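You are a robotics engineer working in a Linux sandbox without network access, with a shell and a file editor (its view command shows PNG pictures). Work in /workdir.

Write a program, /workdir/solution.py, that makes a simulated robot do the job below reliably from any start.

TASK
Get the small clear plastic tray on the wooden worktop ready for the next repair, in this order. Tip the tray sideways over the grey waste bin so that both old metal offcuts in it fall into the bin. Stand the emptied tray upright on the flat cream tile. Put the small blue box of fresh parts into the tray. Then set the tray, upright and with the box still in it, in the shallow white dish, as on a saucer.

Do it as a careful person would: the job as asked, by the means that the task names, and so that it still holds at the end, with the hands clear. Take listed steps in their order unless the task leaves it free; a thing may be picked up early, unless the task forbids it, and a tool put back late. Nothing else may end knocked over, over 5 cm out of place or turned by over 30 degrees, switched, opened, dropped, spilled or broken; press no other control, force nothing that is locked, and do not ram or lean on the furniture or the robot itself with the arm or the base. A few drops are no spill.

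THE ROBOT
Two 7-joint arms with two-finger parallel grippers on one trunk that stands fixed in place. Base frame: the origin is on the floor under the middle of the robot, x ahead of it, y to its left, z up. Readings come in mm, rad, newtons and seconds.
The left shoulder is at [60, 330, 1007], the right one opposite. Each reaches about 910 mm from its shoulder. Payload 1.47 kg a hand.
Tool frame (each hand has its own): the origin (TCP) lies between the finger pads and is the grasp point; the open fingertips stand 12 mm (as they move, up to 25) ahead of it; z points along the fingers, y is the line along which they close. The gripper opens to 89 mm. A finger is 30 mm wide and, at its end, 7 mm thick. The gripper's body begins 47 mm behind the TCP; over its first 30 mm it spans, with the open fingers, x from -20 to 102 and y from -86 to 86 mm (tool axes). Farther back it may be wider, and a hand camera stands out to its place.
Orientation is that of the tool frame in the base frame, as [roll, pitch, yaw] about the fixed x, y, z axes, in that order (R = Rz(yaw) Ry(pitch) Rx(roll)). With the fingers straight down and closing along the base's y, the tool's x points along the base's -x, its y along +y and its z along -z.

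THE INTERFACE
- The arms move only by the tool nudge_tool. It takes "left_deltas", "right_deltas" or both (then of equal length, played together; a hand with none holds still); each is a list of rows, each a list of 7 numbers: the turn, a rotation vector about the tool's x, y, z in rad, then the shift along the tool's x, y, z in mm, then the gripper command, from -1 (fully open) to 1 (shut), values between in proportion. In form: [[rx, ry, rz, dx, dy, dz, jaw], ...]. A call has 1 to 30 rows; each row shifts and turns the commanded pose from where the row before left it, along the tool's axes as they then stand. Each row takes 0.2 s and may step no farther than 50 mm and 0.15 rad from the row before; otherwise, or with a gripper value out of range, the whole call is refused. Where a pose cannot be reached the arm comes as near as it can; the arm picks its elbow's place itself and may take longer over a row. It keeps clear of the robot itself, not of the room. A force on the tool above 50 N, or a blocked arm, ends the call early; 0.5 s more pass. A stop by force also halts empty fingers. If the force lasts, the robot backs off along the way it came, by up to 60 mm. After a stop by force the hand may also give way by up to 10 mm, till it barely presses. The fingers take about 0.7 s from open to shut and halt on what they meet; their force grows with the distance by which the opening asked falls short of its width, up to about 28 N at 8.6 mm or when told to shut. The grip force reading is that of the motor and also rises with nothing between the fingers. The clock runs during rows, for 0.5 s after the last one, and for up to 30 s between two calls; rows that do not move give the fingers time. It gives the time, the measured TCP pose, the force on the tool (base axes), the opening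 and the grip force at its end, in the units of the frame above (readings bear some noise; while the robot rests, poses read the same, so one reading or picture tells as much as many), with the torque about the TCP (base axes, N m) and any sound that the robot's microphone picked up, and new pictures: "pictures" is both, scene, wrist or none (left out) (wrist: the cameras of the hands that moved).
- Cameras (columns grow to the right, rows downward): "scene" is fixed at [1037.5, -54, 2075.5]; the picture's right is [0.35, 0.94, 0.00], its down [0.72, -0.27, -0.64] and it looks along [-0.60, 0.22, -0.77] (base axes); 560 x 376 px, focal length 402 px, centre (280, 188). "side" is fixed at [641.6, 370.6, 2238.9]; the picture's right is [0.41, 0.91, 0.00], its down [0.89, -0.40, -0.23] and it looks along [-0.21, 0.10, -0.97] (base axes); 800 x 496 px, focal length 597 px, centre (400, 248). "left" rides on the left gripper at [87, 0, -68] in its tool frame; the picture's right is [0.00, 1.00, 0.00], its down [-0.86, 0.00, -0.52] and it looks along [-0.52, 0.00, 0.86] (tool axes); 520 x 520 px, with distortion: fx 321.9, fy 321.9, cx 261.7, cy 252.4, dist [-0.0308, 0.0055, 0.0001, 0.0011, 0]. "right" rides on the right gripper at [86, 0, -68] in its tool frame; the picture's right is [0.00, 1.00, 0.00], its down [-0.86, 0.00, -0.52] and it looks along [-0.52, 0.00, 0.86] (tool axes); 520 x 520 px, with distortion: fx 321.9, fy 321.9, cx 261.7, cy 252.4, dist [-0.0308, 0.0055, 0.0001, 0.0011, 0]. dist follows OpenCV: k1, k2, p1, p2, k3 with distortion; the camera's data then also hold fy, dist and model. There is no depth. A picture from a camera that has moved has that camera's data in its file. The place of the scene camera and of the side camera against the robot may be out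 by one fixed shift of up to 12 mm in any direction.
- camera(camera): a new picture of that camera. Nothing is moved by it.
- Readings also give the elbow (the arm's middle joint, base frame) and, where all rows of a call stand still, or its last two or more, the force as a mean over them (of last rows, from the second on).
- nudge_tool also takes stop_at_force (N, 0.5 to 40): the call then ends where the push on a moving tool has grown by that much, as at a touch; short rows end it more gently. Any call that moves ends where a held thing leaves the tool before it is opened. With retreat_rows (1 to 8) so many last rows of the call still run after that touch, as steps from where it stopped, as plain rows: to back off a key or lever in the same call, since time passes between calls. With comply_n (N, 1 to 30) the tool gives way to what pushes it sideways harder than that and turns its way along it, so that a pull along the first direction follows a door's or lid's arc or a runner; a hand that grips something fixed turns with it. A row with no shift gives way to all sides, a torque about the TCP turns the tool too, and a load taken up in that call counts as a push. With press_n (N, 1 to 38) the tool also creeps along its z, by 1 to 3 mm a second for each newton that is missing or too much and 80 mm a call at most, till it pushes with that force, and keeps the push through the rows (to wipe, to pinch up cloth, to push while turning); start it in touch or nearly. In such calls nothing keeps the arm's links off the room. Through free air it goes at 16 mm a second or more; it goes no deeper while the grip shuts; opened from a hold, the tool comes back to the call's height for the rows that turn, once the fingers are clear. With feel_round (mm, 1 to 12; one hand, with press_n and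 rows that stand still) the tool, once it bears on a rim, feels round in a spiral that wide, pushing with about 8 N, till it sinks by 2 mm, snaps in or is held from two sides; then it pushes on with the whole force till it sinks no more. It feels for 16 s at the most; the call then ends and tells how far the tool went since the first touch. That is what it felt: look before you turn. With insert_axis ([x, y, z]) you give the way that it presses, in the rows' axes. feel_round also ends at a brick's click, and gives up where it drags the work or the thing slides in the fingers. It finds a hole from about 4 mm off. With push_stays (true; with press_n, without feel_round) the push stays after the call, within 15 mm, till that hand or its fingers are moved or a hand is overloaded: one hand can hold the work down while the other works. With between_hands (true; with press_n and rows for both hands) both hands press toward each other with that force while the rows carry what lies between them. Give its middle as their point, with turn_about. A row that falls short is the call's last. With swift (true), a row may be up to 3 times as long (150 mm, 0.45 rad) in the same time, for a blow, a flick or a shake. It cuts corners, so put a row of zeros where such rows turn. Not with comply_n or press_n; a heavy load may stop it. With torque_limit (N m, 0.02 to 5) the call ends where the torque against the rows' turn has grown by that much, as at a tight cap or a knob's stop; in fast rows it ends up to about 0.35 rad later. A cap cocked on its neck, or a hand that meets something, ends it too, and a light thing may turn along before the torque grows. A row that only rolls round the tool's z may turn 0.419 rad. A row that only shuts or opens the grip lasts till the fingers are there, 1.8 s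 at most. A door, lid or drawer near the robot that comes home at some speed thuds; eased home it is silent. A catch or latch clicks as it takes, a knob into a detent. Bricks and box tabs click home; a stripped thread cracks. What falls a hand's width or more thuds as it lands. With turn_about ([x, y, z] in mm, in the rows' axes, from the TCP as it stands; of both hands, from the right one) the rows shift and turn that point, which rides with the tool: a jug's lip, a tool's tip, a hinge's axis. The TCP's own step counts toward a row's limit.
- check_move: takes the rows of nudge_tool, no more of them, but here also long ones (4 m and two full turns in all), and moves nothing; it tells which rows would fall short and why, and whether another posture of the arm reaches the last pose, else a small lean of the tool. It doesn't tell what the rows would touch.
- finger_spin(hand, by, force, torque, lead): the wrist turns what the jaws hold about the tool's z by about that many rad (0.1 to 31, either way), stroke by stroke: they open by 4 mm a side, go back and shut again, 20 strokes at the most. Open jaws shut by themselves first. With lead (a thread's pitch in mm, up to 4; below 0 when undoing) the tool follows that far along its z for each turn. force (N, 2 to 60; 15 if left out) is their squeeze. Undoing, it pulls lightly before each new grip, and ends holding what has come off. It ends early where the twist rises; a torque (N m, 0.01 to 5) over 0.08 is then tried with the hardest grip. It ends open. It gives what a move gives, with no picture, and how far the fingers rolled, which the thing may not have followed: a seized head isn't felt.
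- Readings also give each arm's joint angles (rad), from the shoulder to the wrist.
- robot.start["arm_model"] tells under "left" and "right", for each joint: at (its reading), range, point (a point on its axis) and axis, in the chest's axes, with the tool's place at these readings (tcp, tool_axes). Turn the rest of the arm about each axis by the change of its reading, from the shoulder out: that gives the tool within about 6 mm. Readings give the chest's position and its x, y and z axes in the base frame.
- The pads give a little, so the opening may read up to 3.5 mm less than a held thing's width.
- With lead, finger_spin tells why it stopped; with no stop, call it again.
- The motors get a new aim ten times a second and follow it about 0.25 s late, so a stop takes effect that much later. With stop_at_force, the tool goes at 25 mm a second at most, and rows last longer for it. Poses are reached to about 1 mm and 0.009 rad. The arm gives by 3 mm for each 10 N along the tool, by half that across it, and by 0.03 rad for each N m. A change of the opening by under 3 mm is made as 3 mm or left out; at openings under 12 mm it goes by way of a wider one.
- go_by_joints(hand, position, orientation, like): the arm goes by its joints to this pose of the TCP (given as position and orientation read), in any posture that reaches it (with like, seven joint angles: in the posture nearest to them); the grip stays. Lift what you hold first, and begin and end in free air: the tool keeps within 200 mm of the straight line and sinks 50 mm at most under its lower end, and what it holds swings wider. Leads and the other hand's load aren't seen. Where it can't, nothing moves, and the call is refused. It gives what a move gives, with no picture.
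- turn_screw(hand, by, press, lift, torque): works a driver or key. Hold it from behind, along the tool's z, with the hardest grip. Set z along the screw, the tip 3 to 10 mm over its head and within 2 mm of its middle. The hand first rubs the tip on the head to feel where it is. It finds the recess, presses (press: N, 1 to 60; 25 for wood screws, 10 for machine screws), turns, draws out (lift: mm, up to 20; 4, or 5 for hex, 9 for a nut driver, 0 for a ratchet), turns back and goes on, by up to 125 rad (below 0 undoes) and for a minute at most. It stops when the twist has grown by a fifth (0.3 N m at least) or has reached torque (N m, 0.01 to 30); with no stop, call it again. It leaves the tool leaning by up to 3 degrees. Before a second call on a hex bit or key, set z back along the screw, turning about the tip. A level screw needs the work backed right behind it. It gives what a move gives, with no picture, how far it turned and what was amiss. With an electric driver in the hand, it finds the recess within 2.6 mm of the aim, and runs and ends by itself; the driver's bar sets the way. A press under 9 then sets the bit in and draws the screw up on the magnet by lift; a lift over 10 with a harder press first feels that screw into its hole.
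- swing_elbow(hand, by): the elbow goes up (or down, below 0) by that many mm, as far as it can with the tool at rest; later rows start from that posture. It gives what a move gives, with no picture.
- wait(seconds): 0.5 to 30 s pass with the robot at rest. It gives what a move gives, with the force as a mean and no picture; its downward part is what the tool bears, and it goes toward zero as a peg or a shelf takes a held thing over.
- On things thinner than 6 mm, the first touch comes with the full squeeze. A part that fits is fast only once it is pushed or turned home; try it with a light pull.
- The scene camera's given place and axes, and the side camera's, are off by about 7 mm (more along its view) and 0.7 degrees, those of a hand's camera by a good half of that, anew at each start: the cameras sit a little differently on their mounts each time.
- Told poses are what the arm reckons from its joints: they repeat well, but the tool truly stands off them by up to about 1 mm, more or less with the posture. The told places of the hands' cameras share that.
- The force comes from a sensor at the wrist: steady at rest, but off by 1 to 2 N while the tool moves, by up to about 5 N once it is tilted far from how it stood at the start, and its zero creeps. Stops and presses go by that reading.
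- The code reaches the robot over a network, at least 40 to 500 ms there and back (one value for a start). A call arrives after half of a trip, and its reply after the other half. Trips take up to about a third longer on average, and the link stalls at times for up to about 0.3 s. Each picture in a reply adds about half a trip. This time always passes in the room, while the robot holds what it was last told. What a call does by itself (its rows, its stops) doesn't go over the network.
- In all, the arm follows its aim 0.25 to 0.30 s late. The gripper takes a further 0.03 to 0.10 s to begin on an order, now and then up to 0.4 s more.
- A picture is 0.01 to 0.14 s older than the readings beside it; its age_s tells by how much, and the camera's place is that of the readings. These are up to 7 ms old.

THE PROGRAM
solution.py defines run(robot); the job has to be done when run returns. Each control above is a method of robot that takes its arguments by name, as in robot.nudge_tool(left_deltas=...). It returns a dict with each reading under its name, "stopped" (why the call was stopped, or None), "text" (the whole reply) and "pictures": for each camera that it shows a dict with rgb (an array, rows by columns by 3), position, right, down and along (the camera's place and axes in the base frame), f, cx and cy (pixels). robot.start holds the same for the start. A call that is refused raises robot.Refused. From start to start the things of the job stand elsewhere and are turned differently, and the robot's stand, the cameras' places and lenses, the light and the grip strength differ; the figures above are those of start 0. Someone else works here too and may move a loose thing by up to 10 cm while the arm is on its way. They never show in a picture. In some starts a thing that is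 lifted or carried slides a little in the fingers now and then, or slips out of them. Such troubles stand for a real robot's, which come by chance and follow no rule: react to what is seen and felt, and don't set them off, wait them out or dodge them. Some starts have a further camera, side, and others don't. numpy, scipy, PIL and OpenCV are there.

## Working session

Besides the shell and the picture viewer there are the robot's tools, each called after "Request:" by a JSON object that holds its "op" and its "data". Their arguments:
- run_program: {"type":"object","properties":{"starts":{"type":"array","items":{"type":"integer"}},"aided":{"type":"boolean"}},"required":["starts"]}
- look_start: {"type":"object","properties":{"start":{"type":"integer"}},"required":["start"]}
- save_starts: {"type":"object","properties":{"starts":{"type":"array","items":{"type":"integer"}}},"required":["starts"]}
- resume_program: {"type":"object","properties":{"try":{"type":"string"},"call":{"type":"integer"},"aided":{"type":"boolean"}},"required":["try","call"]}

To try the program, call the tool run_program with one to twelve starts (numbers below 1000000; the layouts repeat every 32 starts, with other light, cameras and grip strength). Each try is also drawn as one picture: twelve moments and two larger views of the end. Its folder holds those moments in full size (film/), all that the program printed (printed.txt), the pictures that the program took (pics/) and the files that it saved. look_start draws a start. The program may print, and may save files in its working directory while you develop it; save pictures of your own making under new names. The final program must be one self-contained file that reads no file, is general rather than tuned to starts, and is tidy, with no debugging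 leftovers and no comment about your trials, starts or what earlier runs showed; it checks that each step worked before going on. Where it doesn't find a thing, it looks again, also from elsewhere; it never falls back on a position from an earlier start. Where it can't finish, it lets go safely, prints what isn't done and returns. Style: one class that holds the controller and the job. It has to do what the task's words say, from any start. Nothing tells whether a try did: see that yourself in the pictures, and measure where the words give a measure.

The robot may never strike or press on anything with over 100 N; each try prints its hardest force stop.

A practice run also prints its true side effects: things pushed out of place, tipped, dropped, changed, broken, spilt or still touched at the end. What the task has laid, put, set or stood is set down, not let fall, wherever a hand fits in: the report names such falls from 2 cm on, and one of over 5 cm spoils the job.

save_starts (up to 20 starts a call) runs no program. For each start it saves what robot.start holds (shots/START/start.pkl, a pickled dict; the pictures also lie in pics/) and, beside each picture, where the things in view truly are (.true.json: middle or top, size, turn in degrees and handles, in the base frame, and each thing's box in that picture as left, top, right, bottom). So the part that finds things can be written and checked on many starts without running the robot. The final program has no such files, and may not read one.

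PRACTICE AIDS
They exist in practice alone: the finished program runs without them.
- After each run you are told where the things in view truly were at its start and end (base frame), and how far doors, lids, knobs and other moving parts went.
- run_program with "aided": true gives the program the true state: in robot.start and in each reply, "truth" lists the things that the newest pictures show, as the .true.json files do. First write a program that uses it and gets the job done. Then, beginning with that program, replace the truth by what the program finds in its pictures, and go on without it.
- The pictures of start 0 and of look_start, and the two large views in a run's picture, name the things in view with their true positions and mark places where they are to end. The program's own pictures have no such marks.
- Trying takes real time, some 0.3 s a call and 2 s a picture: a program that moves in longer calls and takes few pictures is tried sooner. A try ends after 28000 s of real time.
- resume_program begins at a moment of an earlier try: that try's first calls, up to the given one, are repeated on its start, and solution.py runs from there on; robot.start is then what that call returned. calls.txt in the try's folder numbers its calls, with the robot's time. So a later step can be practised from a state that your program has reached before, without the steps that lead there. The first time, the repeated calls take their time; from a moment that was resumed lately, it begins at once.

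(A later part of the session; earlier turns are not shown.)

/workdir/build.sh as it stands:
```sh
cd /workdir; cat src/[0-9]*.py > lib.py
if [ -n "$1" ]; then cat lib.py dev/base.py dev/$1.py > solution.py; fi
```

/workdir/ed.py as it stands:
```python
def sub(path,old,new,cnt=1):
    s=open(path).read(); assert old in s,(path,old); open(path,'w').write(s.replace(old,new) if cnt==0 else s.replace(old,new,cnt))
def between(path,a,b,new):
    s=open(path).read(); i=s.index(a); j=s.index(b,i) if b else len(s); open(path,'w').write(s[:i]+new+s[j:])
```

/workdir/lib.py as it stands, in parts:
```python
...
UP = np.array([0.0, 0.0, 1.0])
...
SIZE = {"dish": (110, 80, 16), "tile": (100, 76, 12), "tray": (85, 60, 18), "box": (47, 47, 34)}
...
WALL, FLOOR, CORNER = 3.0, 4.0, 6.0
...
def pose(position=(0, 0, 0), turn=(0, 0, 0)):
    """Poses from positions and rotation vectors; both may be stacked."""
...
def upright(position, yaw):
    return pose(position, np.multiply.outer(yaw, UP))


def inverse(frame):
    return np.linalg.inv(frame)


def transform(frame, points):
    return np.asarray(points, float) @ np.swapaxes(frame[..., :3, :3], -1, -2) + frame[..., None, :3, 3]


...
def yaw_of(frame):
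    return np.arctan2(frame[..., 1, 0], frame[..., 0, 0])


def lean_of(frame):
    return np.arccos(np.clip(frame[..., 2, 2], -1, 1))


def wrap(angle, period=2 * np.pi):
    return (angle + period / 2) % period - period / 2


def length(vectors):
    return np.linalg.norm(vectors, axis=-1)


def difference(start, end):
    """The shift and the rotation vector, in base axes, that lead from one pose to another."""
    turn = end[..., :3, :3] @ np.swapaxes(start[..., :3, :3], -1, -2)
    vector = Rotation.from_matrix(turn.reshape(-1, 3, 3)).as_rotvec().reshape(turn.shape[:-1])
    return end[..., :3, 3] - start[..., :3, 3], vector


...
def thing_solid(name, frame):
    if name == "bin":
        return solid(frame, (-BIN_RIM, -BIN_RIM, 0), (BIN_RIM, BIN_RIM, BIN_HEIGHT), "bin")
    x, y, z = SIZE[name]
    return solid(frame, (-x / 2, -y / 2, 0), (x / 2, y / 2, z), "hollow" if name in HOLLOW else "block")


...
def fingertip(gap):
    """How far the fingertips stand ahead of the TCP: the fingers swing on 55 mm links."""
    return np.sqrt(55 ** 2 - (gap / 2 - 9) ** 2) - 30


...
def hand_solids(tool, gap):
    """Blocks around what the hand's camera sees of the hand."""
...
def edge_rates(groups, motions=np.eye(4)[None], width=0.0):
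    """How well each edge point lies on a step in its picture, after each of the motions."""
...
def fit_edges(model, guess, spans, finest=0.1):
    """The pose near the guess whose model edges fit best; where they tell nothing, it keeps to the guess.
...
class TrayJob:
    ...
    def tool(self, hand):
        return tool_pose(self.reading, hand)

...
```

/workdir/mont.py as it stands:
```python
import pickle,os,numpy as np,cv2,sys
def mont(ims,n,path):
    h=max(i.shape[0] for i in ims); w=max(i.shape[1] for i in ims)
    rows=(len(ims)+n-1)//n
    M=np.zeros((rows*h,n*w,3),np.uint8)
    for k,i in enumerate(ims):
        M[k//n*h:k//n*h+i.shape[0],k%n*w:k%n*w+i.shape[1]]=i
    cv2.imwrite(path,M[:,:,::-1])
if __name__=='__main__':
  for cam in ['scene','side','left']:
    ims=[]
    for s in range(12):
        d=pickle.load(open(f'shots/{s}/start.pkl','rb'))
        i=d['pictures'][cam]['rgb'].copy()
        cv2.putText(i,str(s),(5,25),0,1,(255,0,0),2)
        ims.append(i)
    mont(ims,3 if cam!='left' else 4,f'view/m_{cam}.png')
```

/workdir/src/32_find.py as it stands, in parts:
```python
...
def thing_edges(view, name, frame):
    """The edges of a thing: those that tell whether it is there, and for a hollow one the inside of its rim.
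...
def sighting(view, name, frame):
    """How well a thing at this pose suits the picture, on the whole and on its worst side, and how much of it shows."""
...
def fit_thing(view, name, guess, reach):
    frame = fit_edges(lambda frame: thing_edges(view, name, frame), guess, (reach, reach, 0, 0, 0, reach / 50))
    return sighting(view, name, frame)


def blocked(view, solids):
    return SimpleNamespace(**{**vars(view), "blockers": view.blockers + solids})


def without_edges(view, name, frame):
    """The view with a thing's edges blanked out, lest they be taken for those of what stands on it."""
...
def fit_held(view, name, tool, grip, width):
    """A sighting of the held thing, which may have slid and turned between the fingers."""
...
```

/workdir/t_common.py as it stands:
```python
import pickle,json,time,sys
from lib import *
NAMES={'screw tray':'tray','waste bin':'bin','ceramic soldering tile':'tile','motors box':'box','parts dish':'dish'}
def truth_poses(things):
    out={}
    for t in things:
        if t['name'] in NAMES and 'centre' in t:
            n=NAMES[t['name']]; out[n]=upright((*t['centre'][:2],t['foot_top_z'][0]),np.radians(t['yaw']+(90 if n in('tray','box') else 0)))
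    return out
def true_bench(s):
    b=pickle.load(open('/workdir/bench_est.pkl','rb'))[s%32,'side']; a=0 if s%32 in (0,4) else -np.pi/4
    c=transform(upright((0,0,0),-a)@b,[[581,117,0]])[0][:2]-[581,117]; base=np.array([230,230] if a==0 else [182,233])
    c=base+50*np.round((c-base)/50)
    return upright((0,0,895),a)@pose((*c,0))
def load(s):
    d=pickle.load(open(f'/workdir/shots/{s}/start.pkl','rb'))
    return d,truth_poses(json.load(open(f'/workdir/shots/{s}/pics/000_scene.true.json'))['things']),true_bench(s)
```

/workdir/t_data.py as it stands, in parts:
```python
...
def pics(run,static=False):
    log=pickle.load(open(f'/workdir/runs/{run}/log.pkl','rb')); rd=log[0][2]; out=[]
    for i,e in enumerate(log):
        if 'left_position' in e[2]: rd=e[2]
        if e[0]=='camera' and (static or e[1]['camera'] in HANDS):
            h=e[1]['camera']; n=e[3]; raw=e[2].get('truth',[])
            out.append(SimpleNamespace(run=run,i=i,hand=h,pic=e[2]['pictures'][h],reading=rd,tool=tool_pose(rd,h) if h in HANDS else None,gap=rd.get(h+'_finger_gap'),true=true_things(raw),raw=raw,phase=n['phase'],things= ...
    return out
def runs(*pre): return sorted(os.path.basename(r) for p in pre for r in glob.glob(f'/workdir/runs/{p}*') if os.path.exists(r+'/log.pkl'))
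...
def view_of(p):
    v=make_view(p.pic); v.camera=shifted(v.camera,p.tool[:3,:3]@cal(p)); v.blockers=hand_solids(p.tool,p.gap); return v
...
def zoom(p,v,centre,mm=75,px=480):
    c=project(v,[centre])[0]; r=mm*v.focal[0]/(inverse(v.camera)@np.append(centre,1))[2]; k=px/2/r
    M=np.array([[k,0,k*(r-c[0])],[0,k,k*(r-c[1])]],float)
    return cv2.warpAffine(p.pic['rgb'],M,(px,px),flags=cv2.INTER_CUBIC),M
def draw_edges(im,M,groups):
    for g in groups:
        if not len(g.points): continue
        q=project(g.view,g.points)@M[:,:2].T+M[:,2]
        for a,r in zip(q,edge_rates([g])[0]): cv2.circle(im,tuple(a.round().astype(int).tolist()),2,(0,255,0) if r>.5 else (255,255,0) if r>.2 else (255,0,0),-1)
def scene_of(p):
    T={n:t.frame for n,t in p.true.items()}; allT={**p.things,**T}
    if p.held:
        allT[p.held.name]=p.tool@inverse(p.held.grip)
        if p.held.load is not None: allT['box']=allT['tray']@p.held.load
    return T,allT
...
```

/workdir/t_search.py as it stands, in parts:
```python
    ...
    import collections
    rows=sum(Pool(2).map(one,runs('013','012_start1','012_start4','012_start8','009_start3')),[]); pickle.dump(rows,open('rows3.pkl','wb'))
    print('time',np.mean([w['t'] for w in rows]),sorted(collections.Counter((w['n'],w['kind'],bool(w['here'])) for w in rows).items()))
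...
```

View /workdir/view/m.png

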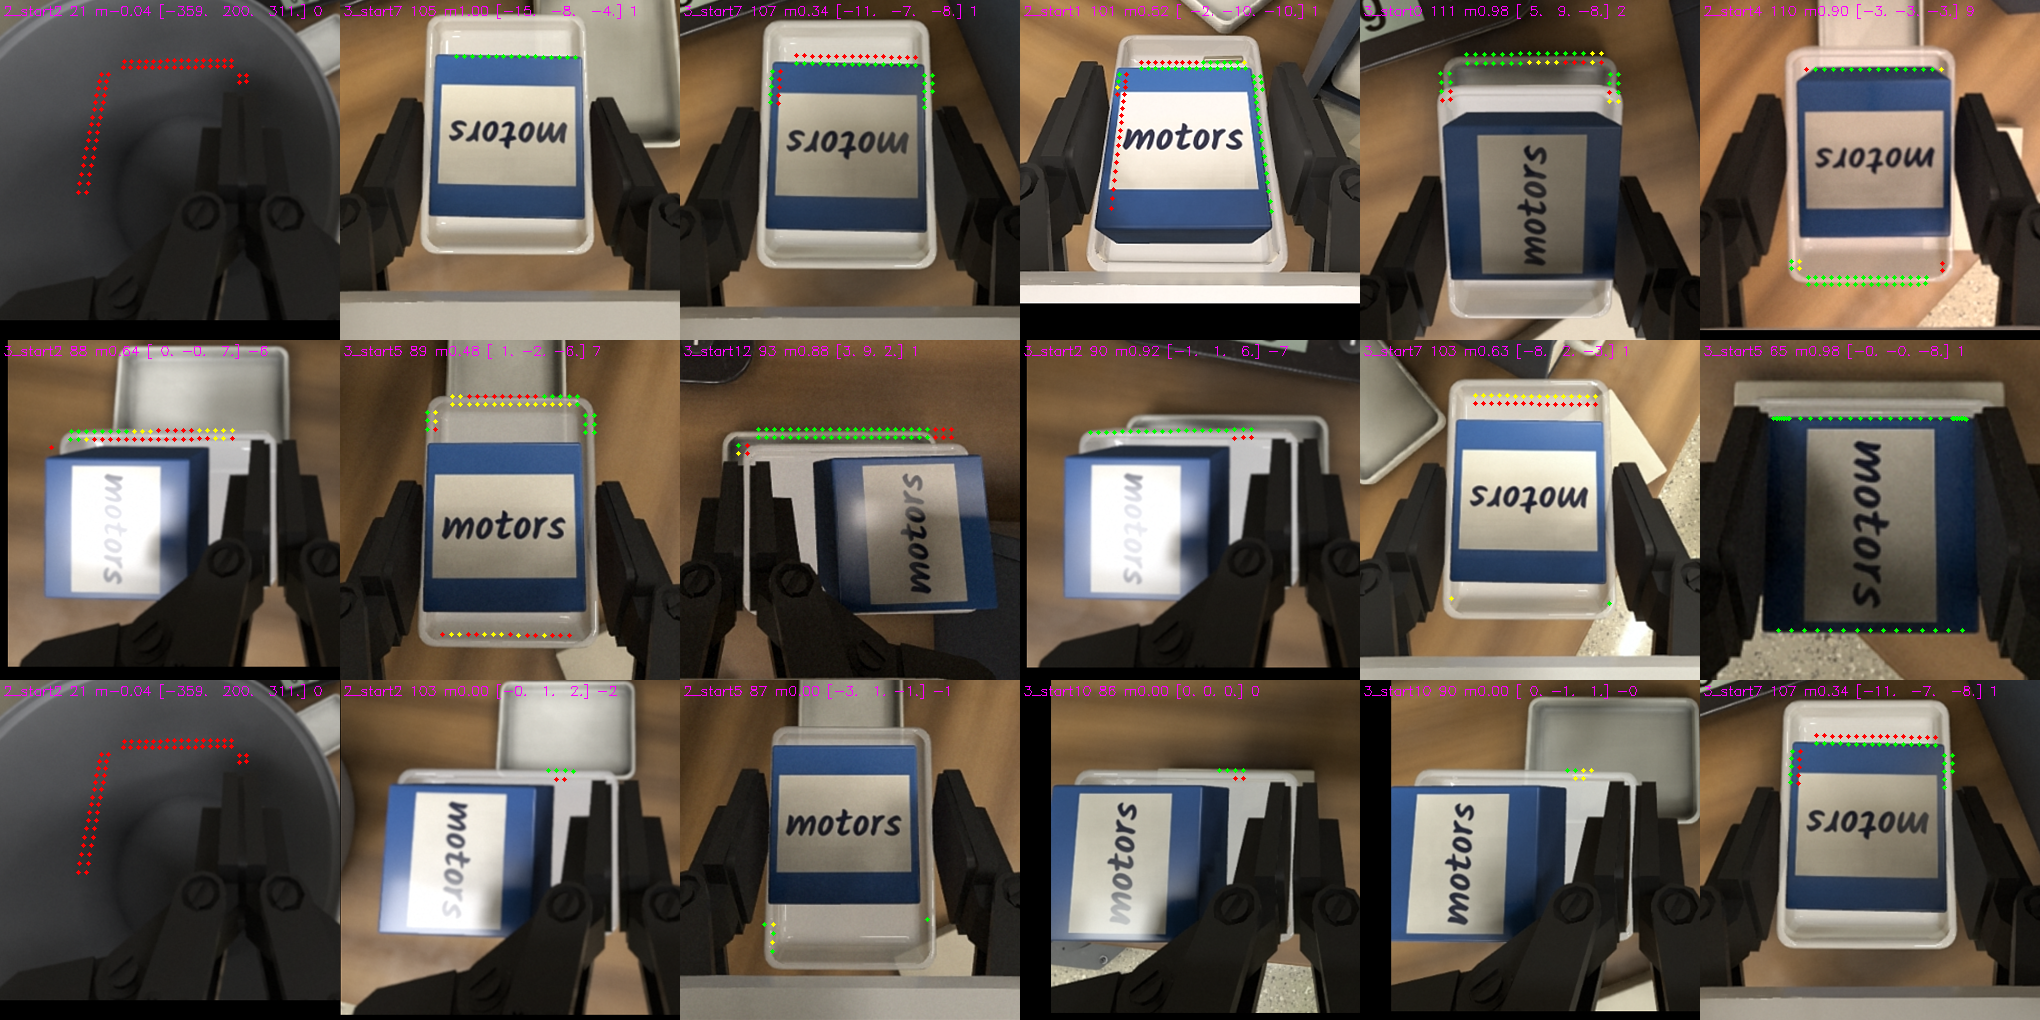

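```bash
cd /workdir && export OMP_NUM_THREADS=1 OPENBLAS_NUM_THREADS=1 && python - <<'E'
from ed import *
F='src/32_find.py'
between(F,'def fit_held',None,'''def fit_held(view, held, tool, grip, sideways):
    """The grip near the given one that suits the picture: between the pads the thing may sink, shift and turn."""
    def model(frame):
        frame = frame @ inverse(pivot)
        if held.load is None:
            return thing_edges(view, held.name, frame)
        box = frame @ held.load
        return thing_edges(blocked(view, [thing_solid("box", box)]), "tray", frame) + thing_edges(view, "box", box)

    view = SimpleNamespace(**{**vars(view), "blockers": hand_solids(tool, held.gap + 9 * (held.width > 2 * WALL))})
    pivot = upright(transform(grip, [(fingertip(held.gap) - 5) * UP])[0], yaw_of(grip @ upright((0, 0, 0), np.pi / 2)) + np.pi / 2)
    found = fit_edges(model, tool @ inverse(grip) @ pivot, (sideways, 0, 9, 0, 0.12, 0))
    return pivot @ inverse(found) @ tool
''')
E
sh build.sh; cat > t_held.py <<'E'
from t_data import *
from mont import mont
rows=[];ims=[]
for r in runs('013','012','009_start3'):
    grip=None
    for p in pics(r):
        if not p.held: grip=None; continue
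        n=p.held.name; first=grip is None
        if first: grip=p.held.grip; tipped=False
        if n not in p.true: continue
        v=view_of(p); v.bench=p.bench; g=p.tool@inverse(grip)
        if lean_of(g)>.4: tipped=True; continue
        T,allT=scene_of(p)
        for m in ('dish','tile'):
            if m!=n and m in allT: v=without_edges(v,m,allT[m]) if n=='tray' else v
        grip=fit_held(v,p.held,p.tool,grip,9 if tipped else 2.5); tipped=False; F=p.tool@inverse(grip)
        e=(F@pose((0,0,SIZE[n][2]/2)))[:3,3]-p.true[n].centre
        if first: e0=p.tool[:3,:3].T@e
        if length(e)>100: continue
        e=e-p.tool[:3,:3]@e0*(len(sys.argv)>1)
        v.blockers=hand_solids(p.tool,p.gap+9*(p.held.width>6)); s=sighting(v,n,F)
        rows.append((r,p.i,n+('+' if p.held.load is not None else '')+('p' if p.held.width<6 else ''),s.mean,s.worst,s.share,*e,np.degrees(lean_of(F))-p.true[n].tilt,np.degrees(wrap(yaw_of(F)-yaw_of(p.true[n].frame),np.pi/2))))
        im,M=zoom(p,v,(F@pose((0,0,SIZE[n][2]/2)))[:3,3],SIZE[n][0]*.55+18,340); draw_edges(im,M,thing_edges(v,n,F)+(thing_edges(v,'box',F@p.held.load) if p.held.load is not None else [])); cv2.putText(im,f"{r[2:]} {p.i} m{s.mean:.2f} {e.round()} {rows[-1][-2]:.0f}",(3,15),0,.45,(255,0,255),1); ims.append(im)
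for n in sorted({w[2] for w in rows}):
    a=np.array([w[3:] for w in rows if w[2]==n]); print(n,len(a),'mean',np.percentile(a[:,0],[0,5,50]),'share',np.percentile(a[:,2],[0,50]),'xy',np.percentile(np.hypot(a[:,3],a[:,4]),[50,90,100]).round(1),'z',np.percentile(a[:,5],[0,10,50,90,100]).round(1),'tilt',np.percentile(a[:,6],[0,10,90,100]).round(1),'yaw',np.abs(a[:,7]).max().round(1))
bad=sorted(range(len(rows)),key=lambda i:-length(np.array(rows[i][6:10])))[:12]
mont([ims[i] for i in bad],6,'view/m.png')
E
python t_held.py; python t_held.py d
```

```text
box 58 mean [0.3  0.58 0.85] share [0.96 1.17] xy [1.7 2.9 3.5] z [-7.8 -6.2 -3.8 -1.2  4.9] tilt [-0.8  0.2  3.4  7.1] yaw 8.9
dishp 18 mean [0.86 0.95 1.  ] share [0.43 0.43] xy [1.6 2.3 2.3] z [-4.9 -3.5 -2.7 -0.3  0.3] tilt [0.  0.2 1.2 1.7] yaw 0.5
tray 66 mean [0.   0.48 0.88] share [0.01 0.79] xy [1.2 2.3 5. ] z [-6.3 -3.1 -1.5  0.3  8. ] tilt [-2.5 -0.8  2.2  8. ] yaw 0.9
tray+ 34 mean [-0.21  0.02  0.8 ] share [0.   0.74] xy [1.3 1.9 2.5] z [-4.9 -3.1 -1.8  0.5  2.9] tilt [-0.9 -0.4  3.2  8. ] yaw 0.6
tray+p 18 mean [-0.04  0.03  0.35] share [0.06 0.27] xy [1.5 4.5 4.6] z [-2.8 -2.4  0.6  7.2  9. ] tilt [-2.7 -2.   2.2  2.9] yaw 0.5
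trayp 42 mean [0.24 0.7  0.97] share [0.12 0.39] xy [1.  3.7 4.4] z [-4.6 -1.9  0.4  1.8 12.4] tilt [-3.3 -0.6  0.9  3.8] yaw 0.6
box 58 mean [0.3  0.58 0.85] share [0.96 1.17] xy [0.6 1.8 2.4] z [-4.3 -2.  -0.3  0.6  2.5] tilt [-0.8  0.2  3.4  7.1] yaw 8.9
dishp 18 mean [0.86 0.95 1.  ] share [0.43 0.43] xy [0.5 1.2 1.2] z [-1.5 -0.8  0.   1.5  2.2] tilt [0.  0.2 1.2 1.7] yaw 0.5
tray 66 mean [0.   0.48 0.88] share [0.01 0.79] xy [0.6 1.3 6.6] z [-3.7 -1.2  0.   1.5 11.5] tilt [-2.5 -0.8  2.2  8. ] yaw 0.9
tray+ 34 mean [-0.21  0.02  0.8 ] share [0.   0.74] xy [0.6 1.2 3.8] z [-2.6 -1.4 -0.1  0.7  4.8] tilt [-0.9 -0.4  3.2  8. ] yaw 0.6
tray+p 18 mean [-0.04  0.03  0.35] share [0.06 0.27] xy [1.  1.4 1.5] z [-4.4 -3.4 -0.1  3.5  5.3] tilt [-2.7 -2.   2.2  2.9] yaw 0.5
trayp 42 mean [0.24 0.7  0.97] share [0.12 0.39] xy [0.7 1.8 2.1] z [-2.4 -0.9  0.   0.8 11.4] tilt [-3.3 -0.6  0.9  3.8] yaw 0.6
```

View /workdir/view/m.png

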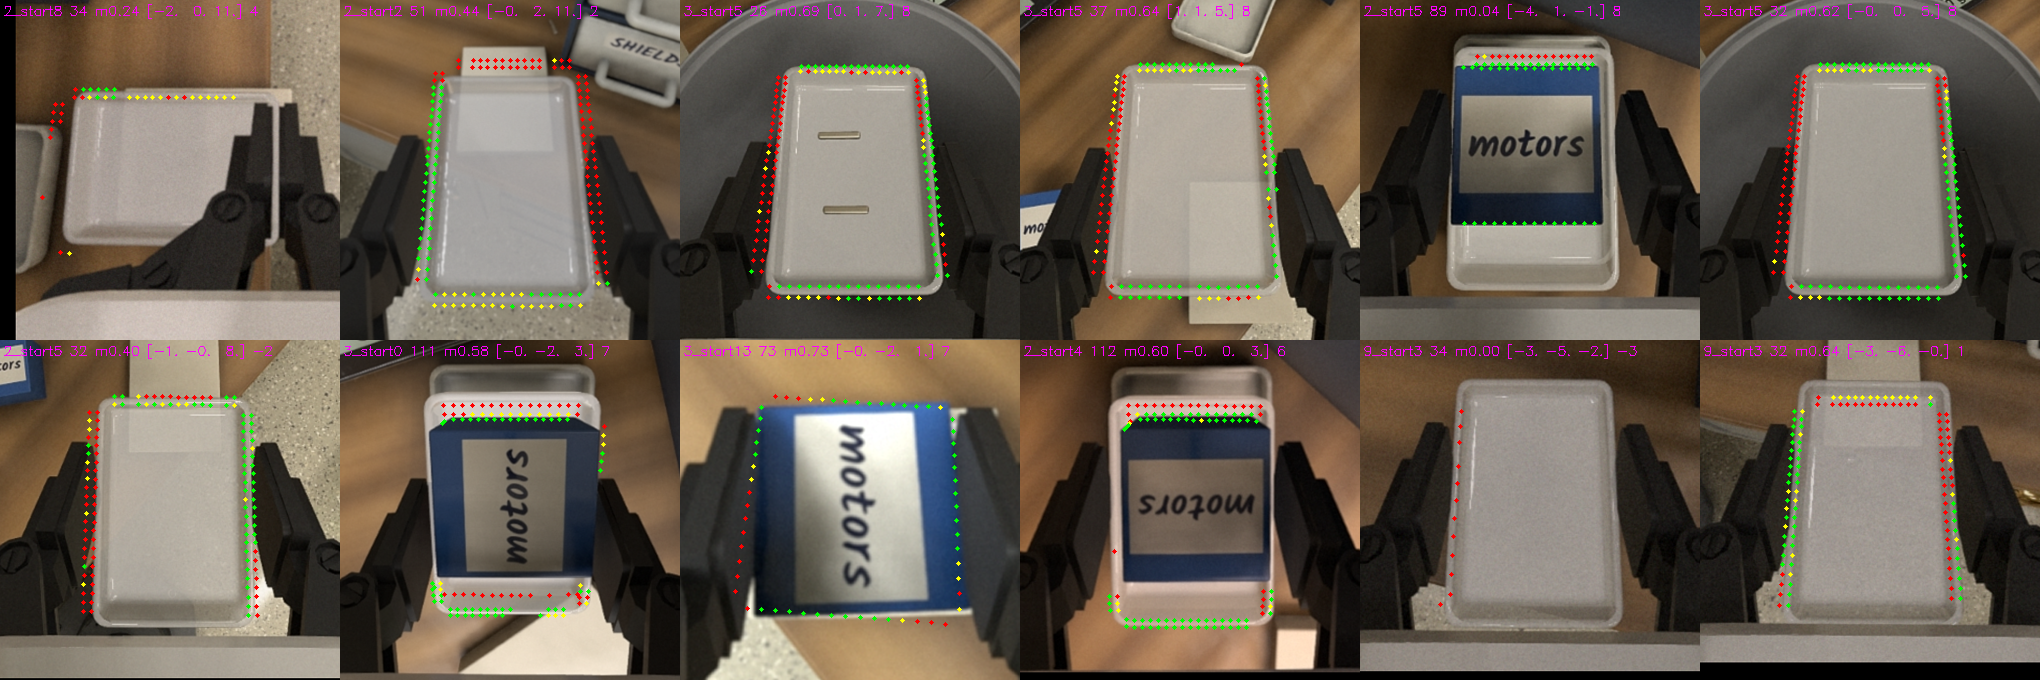

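```bash
cd /workdir && export OMP_NUM_THREADS=1 OPENBLAS_NUM_THREADS=1 && python - <<'E'
from ed import *
F='src/32_find.py'
between(F,'def fit_held',None,'''def fit_held(view, held, tool, grip):
    """The grip near the given one that suits the picture: between the pads the thing may slide and turn."""
    def model(frame):
        frame = frame @ inverse(pivot)
        if held.load is None:
            return thing_edges(view, held.name, frame)
        box = frame @ held.load
        return thing_edges(blocked(view, [thing_solid("box", box)]), "tray", frame) + thing_edges(view, "box", box)

    def merit(frame):
        return edge_rates(model(frame)).sum() - 0.7 * length(difference(start, frame)[0])

    view = SimpleNamespace(**{**vars(view), "blockers": hand_solids(tool, held.gap + 9 * (held.width > 2 * WALL))})
    pivot = upright(transform(grip, [(fingertip(held.gap) - 5) * UP])[0], np.arctan2(grip[0, 1], -grip[1, 1]))
    start = tool @ inverse(grip) @ pivot
    slides = ((0, 0, 0), (0, 0, -5), (0, 0, -10), (-7, 0, -3), (7, 0, -3), (-7, 0, 4), (7, 0, 4))
    found = max((fit_edges(model, start @ pose(slide), (3.5, 0, 3.5, 0, 0.1, 0), 0.5) for slide in slides), key=merit)
    found = fit_edges(model, fit_edges(model, found, (0, 2, 0, 0.04, 0, 0.04)), (1.5, 0, 1.5, 0, 0.04, 0))
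    return pivot @ inverse(found) @ tool
''')
s=open('t_held.py').read()
s=s.replace('''        for m in ('dish','tile'):
            if m!=n and m in allT: v=without_edges(v,m,allT[m]) if n=='tray' else v
''','''        if first:
            v2=view_of(p); v2.bench=p.bench; v2.blockers=hand_solids(p.tool,p.gap+9*(p.held.width>6)); load=p.held.load
            if load is not None:
                b=fit_thing(v2,'box',g@load,5).frame; g=fit_thing(blocked(v2,[thing_solid('box',b)]),n,g,3).frame; load=inverse(g)@b
            else: g=fit_thing(v2,n,g,8 if n=='box' else 3).frame
            grip=inverse(g)@p.tool
        p.held.load=load
''').replace(',9 if tipped else 2.5)',')').replace("e=e-p.tool[:3,:3]@e0*(len(sys.argv)>1)","e=e-p.tool[:3,:3]@e0")
open('t_held.py','w').write(s)
E
sh build.sh; time python t_held.py
```

```text
box 58 mean [0.72 0.77 0.96] share [0.91 1.31] xy [0.7 2.7 4.2] z [-8.1 -4.9 -0.   0.5  1.2] tilt [-2.4 -0.   4.4 11.8] yaw 1.6
dishp 18 mean [1. 1. 1.] share [0.42 0.43] xy [0.6 1.4 1.8] z [-0.9 -0.6 -0.   0.6  0.8] tilt [-0.5  0.5  1.3  1.8] yaw 1.0
tray 66 mean [0.75 0.83 0.97] share [0.64 0.85] xy [0.6 1.1 1.8] z [-1.7 -1.  -0.1  0.6  1.3] tilt [-1.6 -0.6  1.1  1.9] yaw 1.1
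tray+ 34 mean [0.68 0.73 0.93] share [0.68 0.85] xy [0.5 1.1 1.4] z [-3.1 -1.  -0.2  0.4  1.3] tilt [-0.6  0.1  2.   4.9] yaw 1.4
tray+p 18 mean [0.14 0.22 0.49] share [0.32 0.4 ] xy [0.6 1.4 1.8] z [-4.  -3.  -0.2  0.5  2.4] tilt [-1.1 -0.5  1.2  1.6] yaw 1.0
trayp 42 mean [0.7  0.81 0.98] share [0.36 0.39] xy [0.7 1.8 2.5] z [-2.7 -1.1 -0.   0.8  1.8] tilt [-3.3 -0.6  1.3  2.1] yaw 1.0
real	0m37.932s
user	0m38.017s
sys	0m0.156s
```

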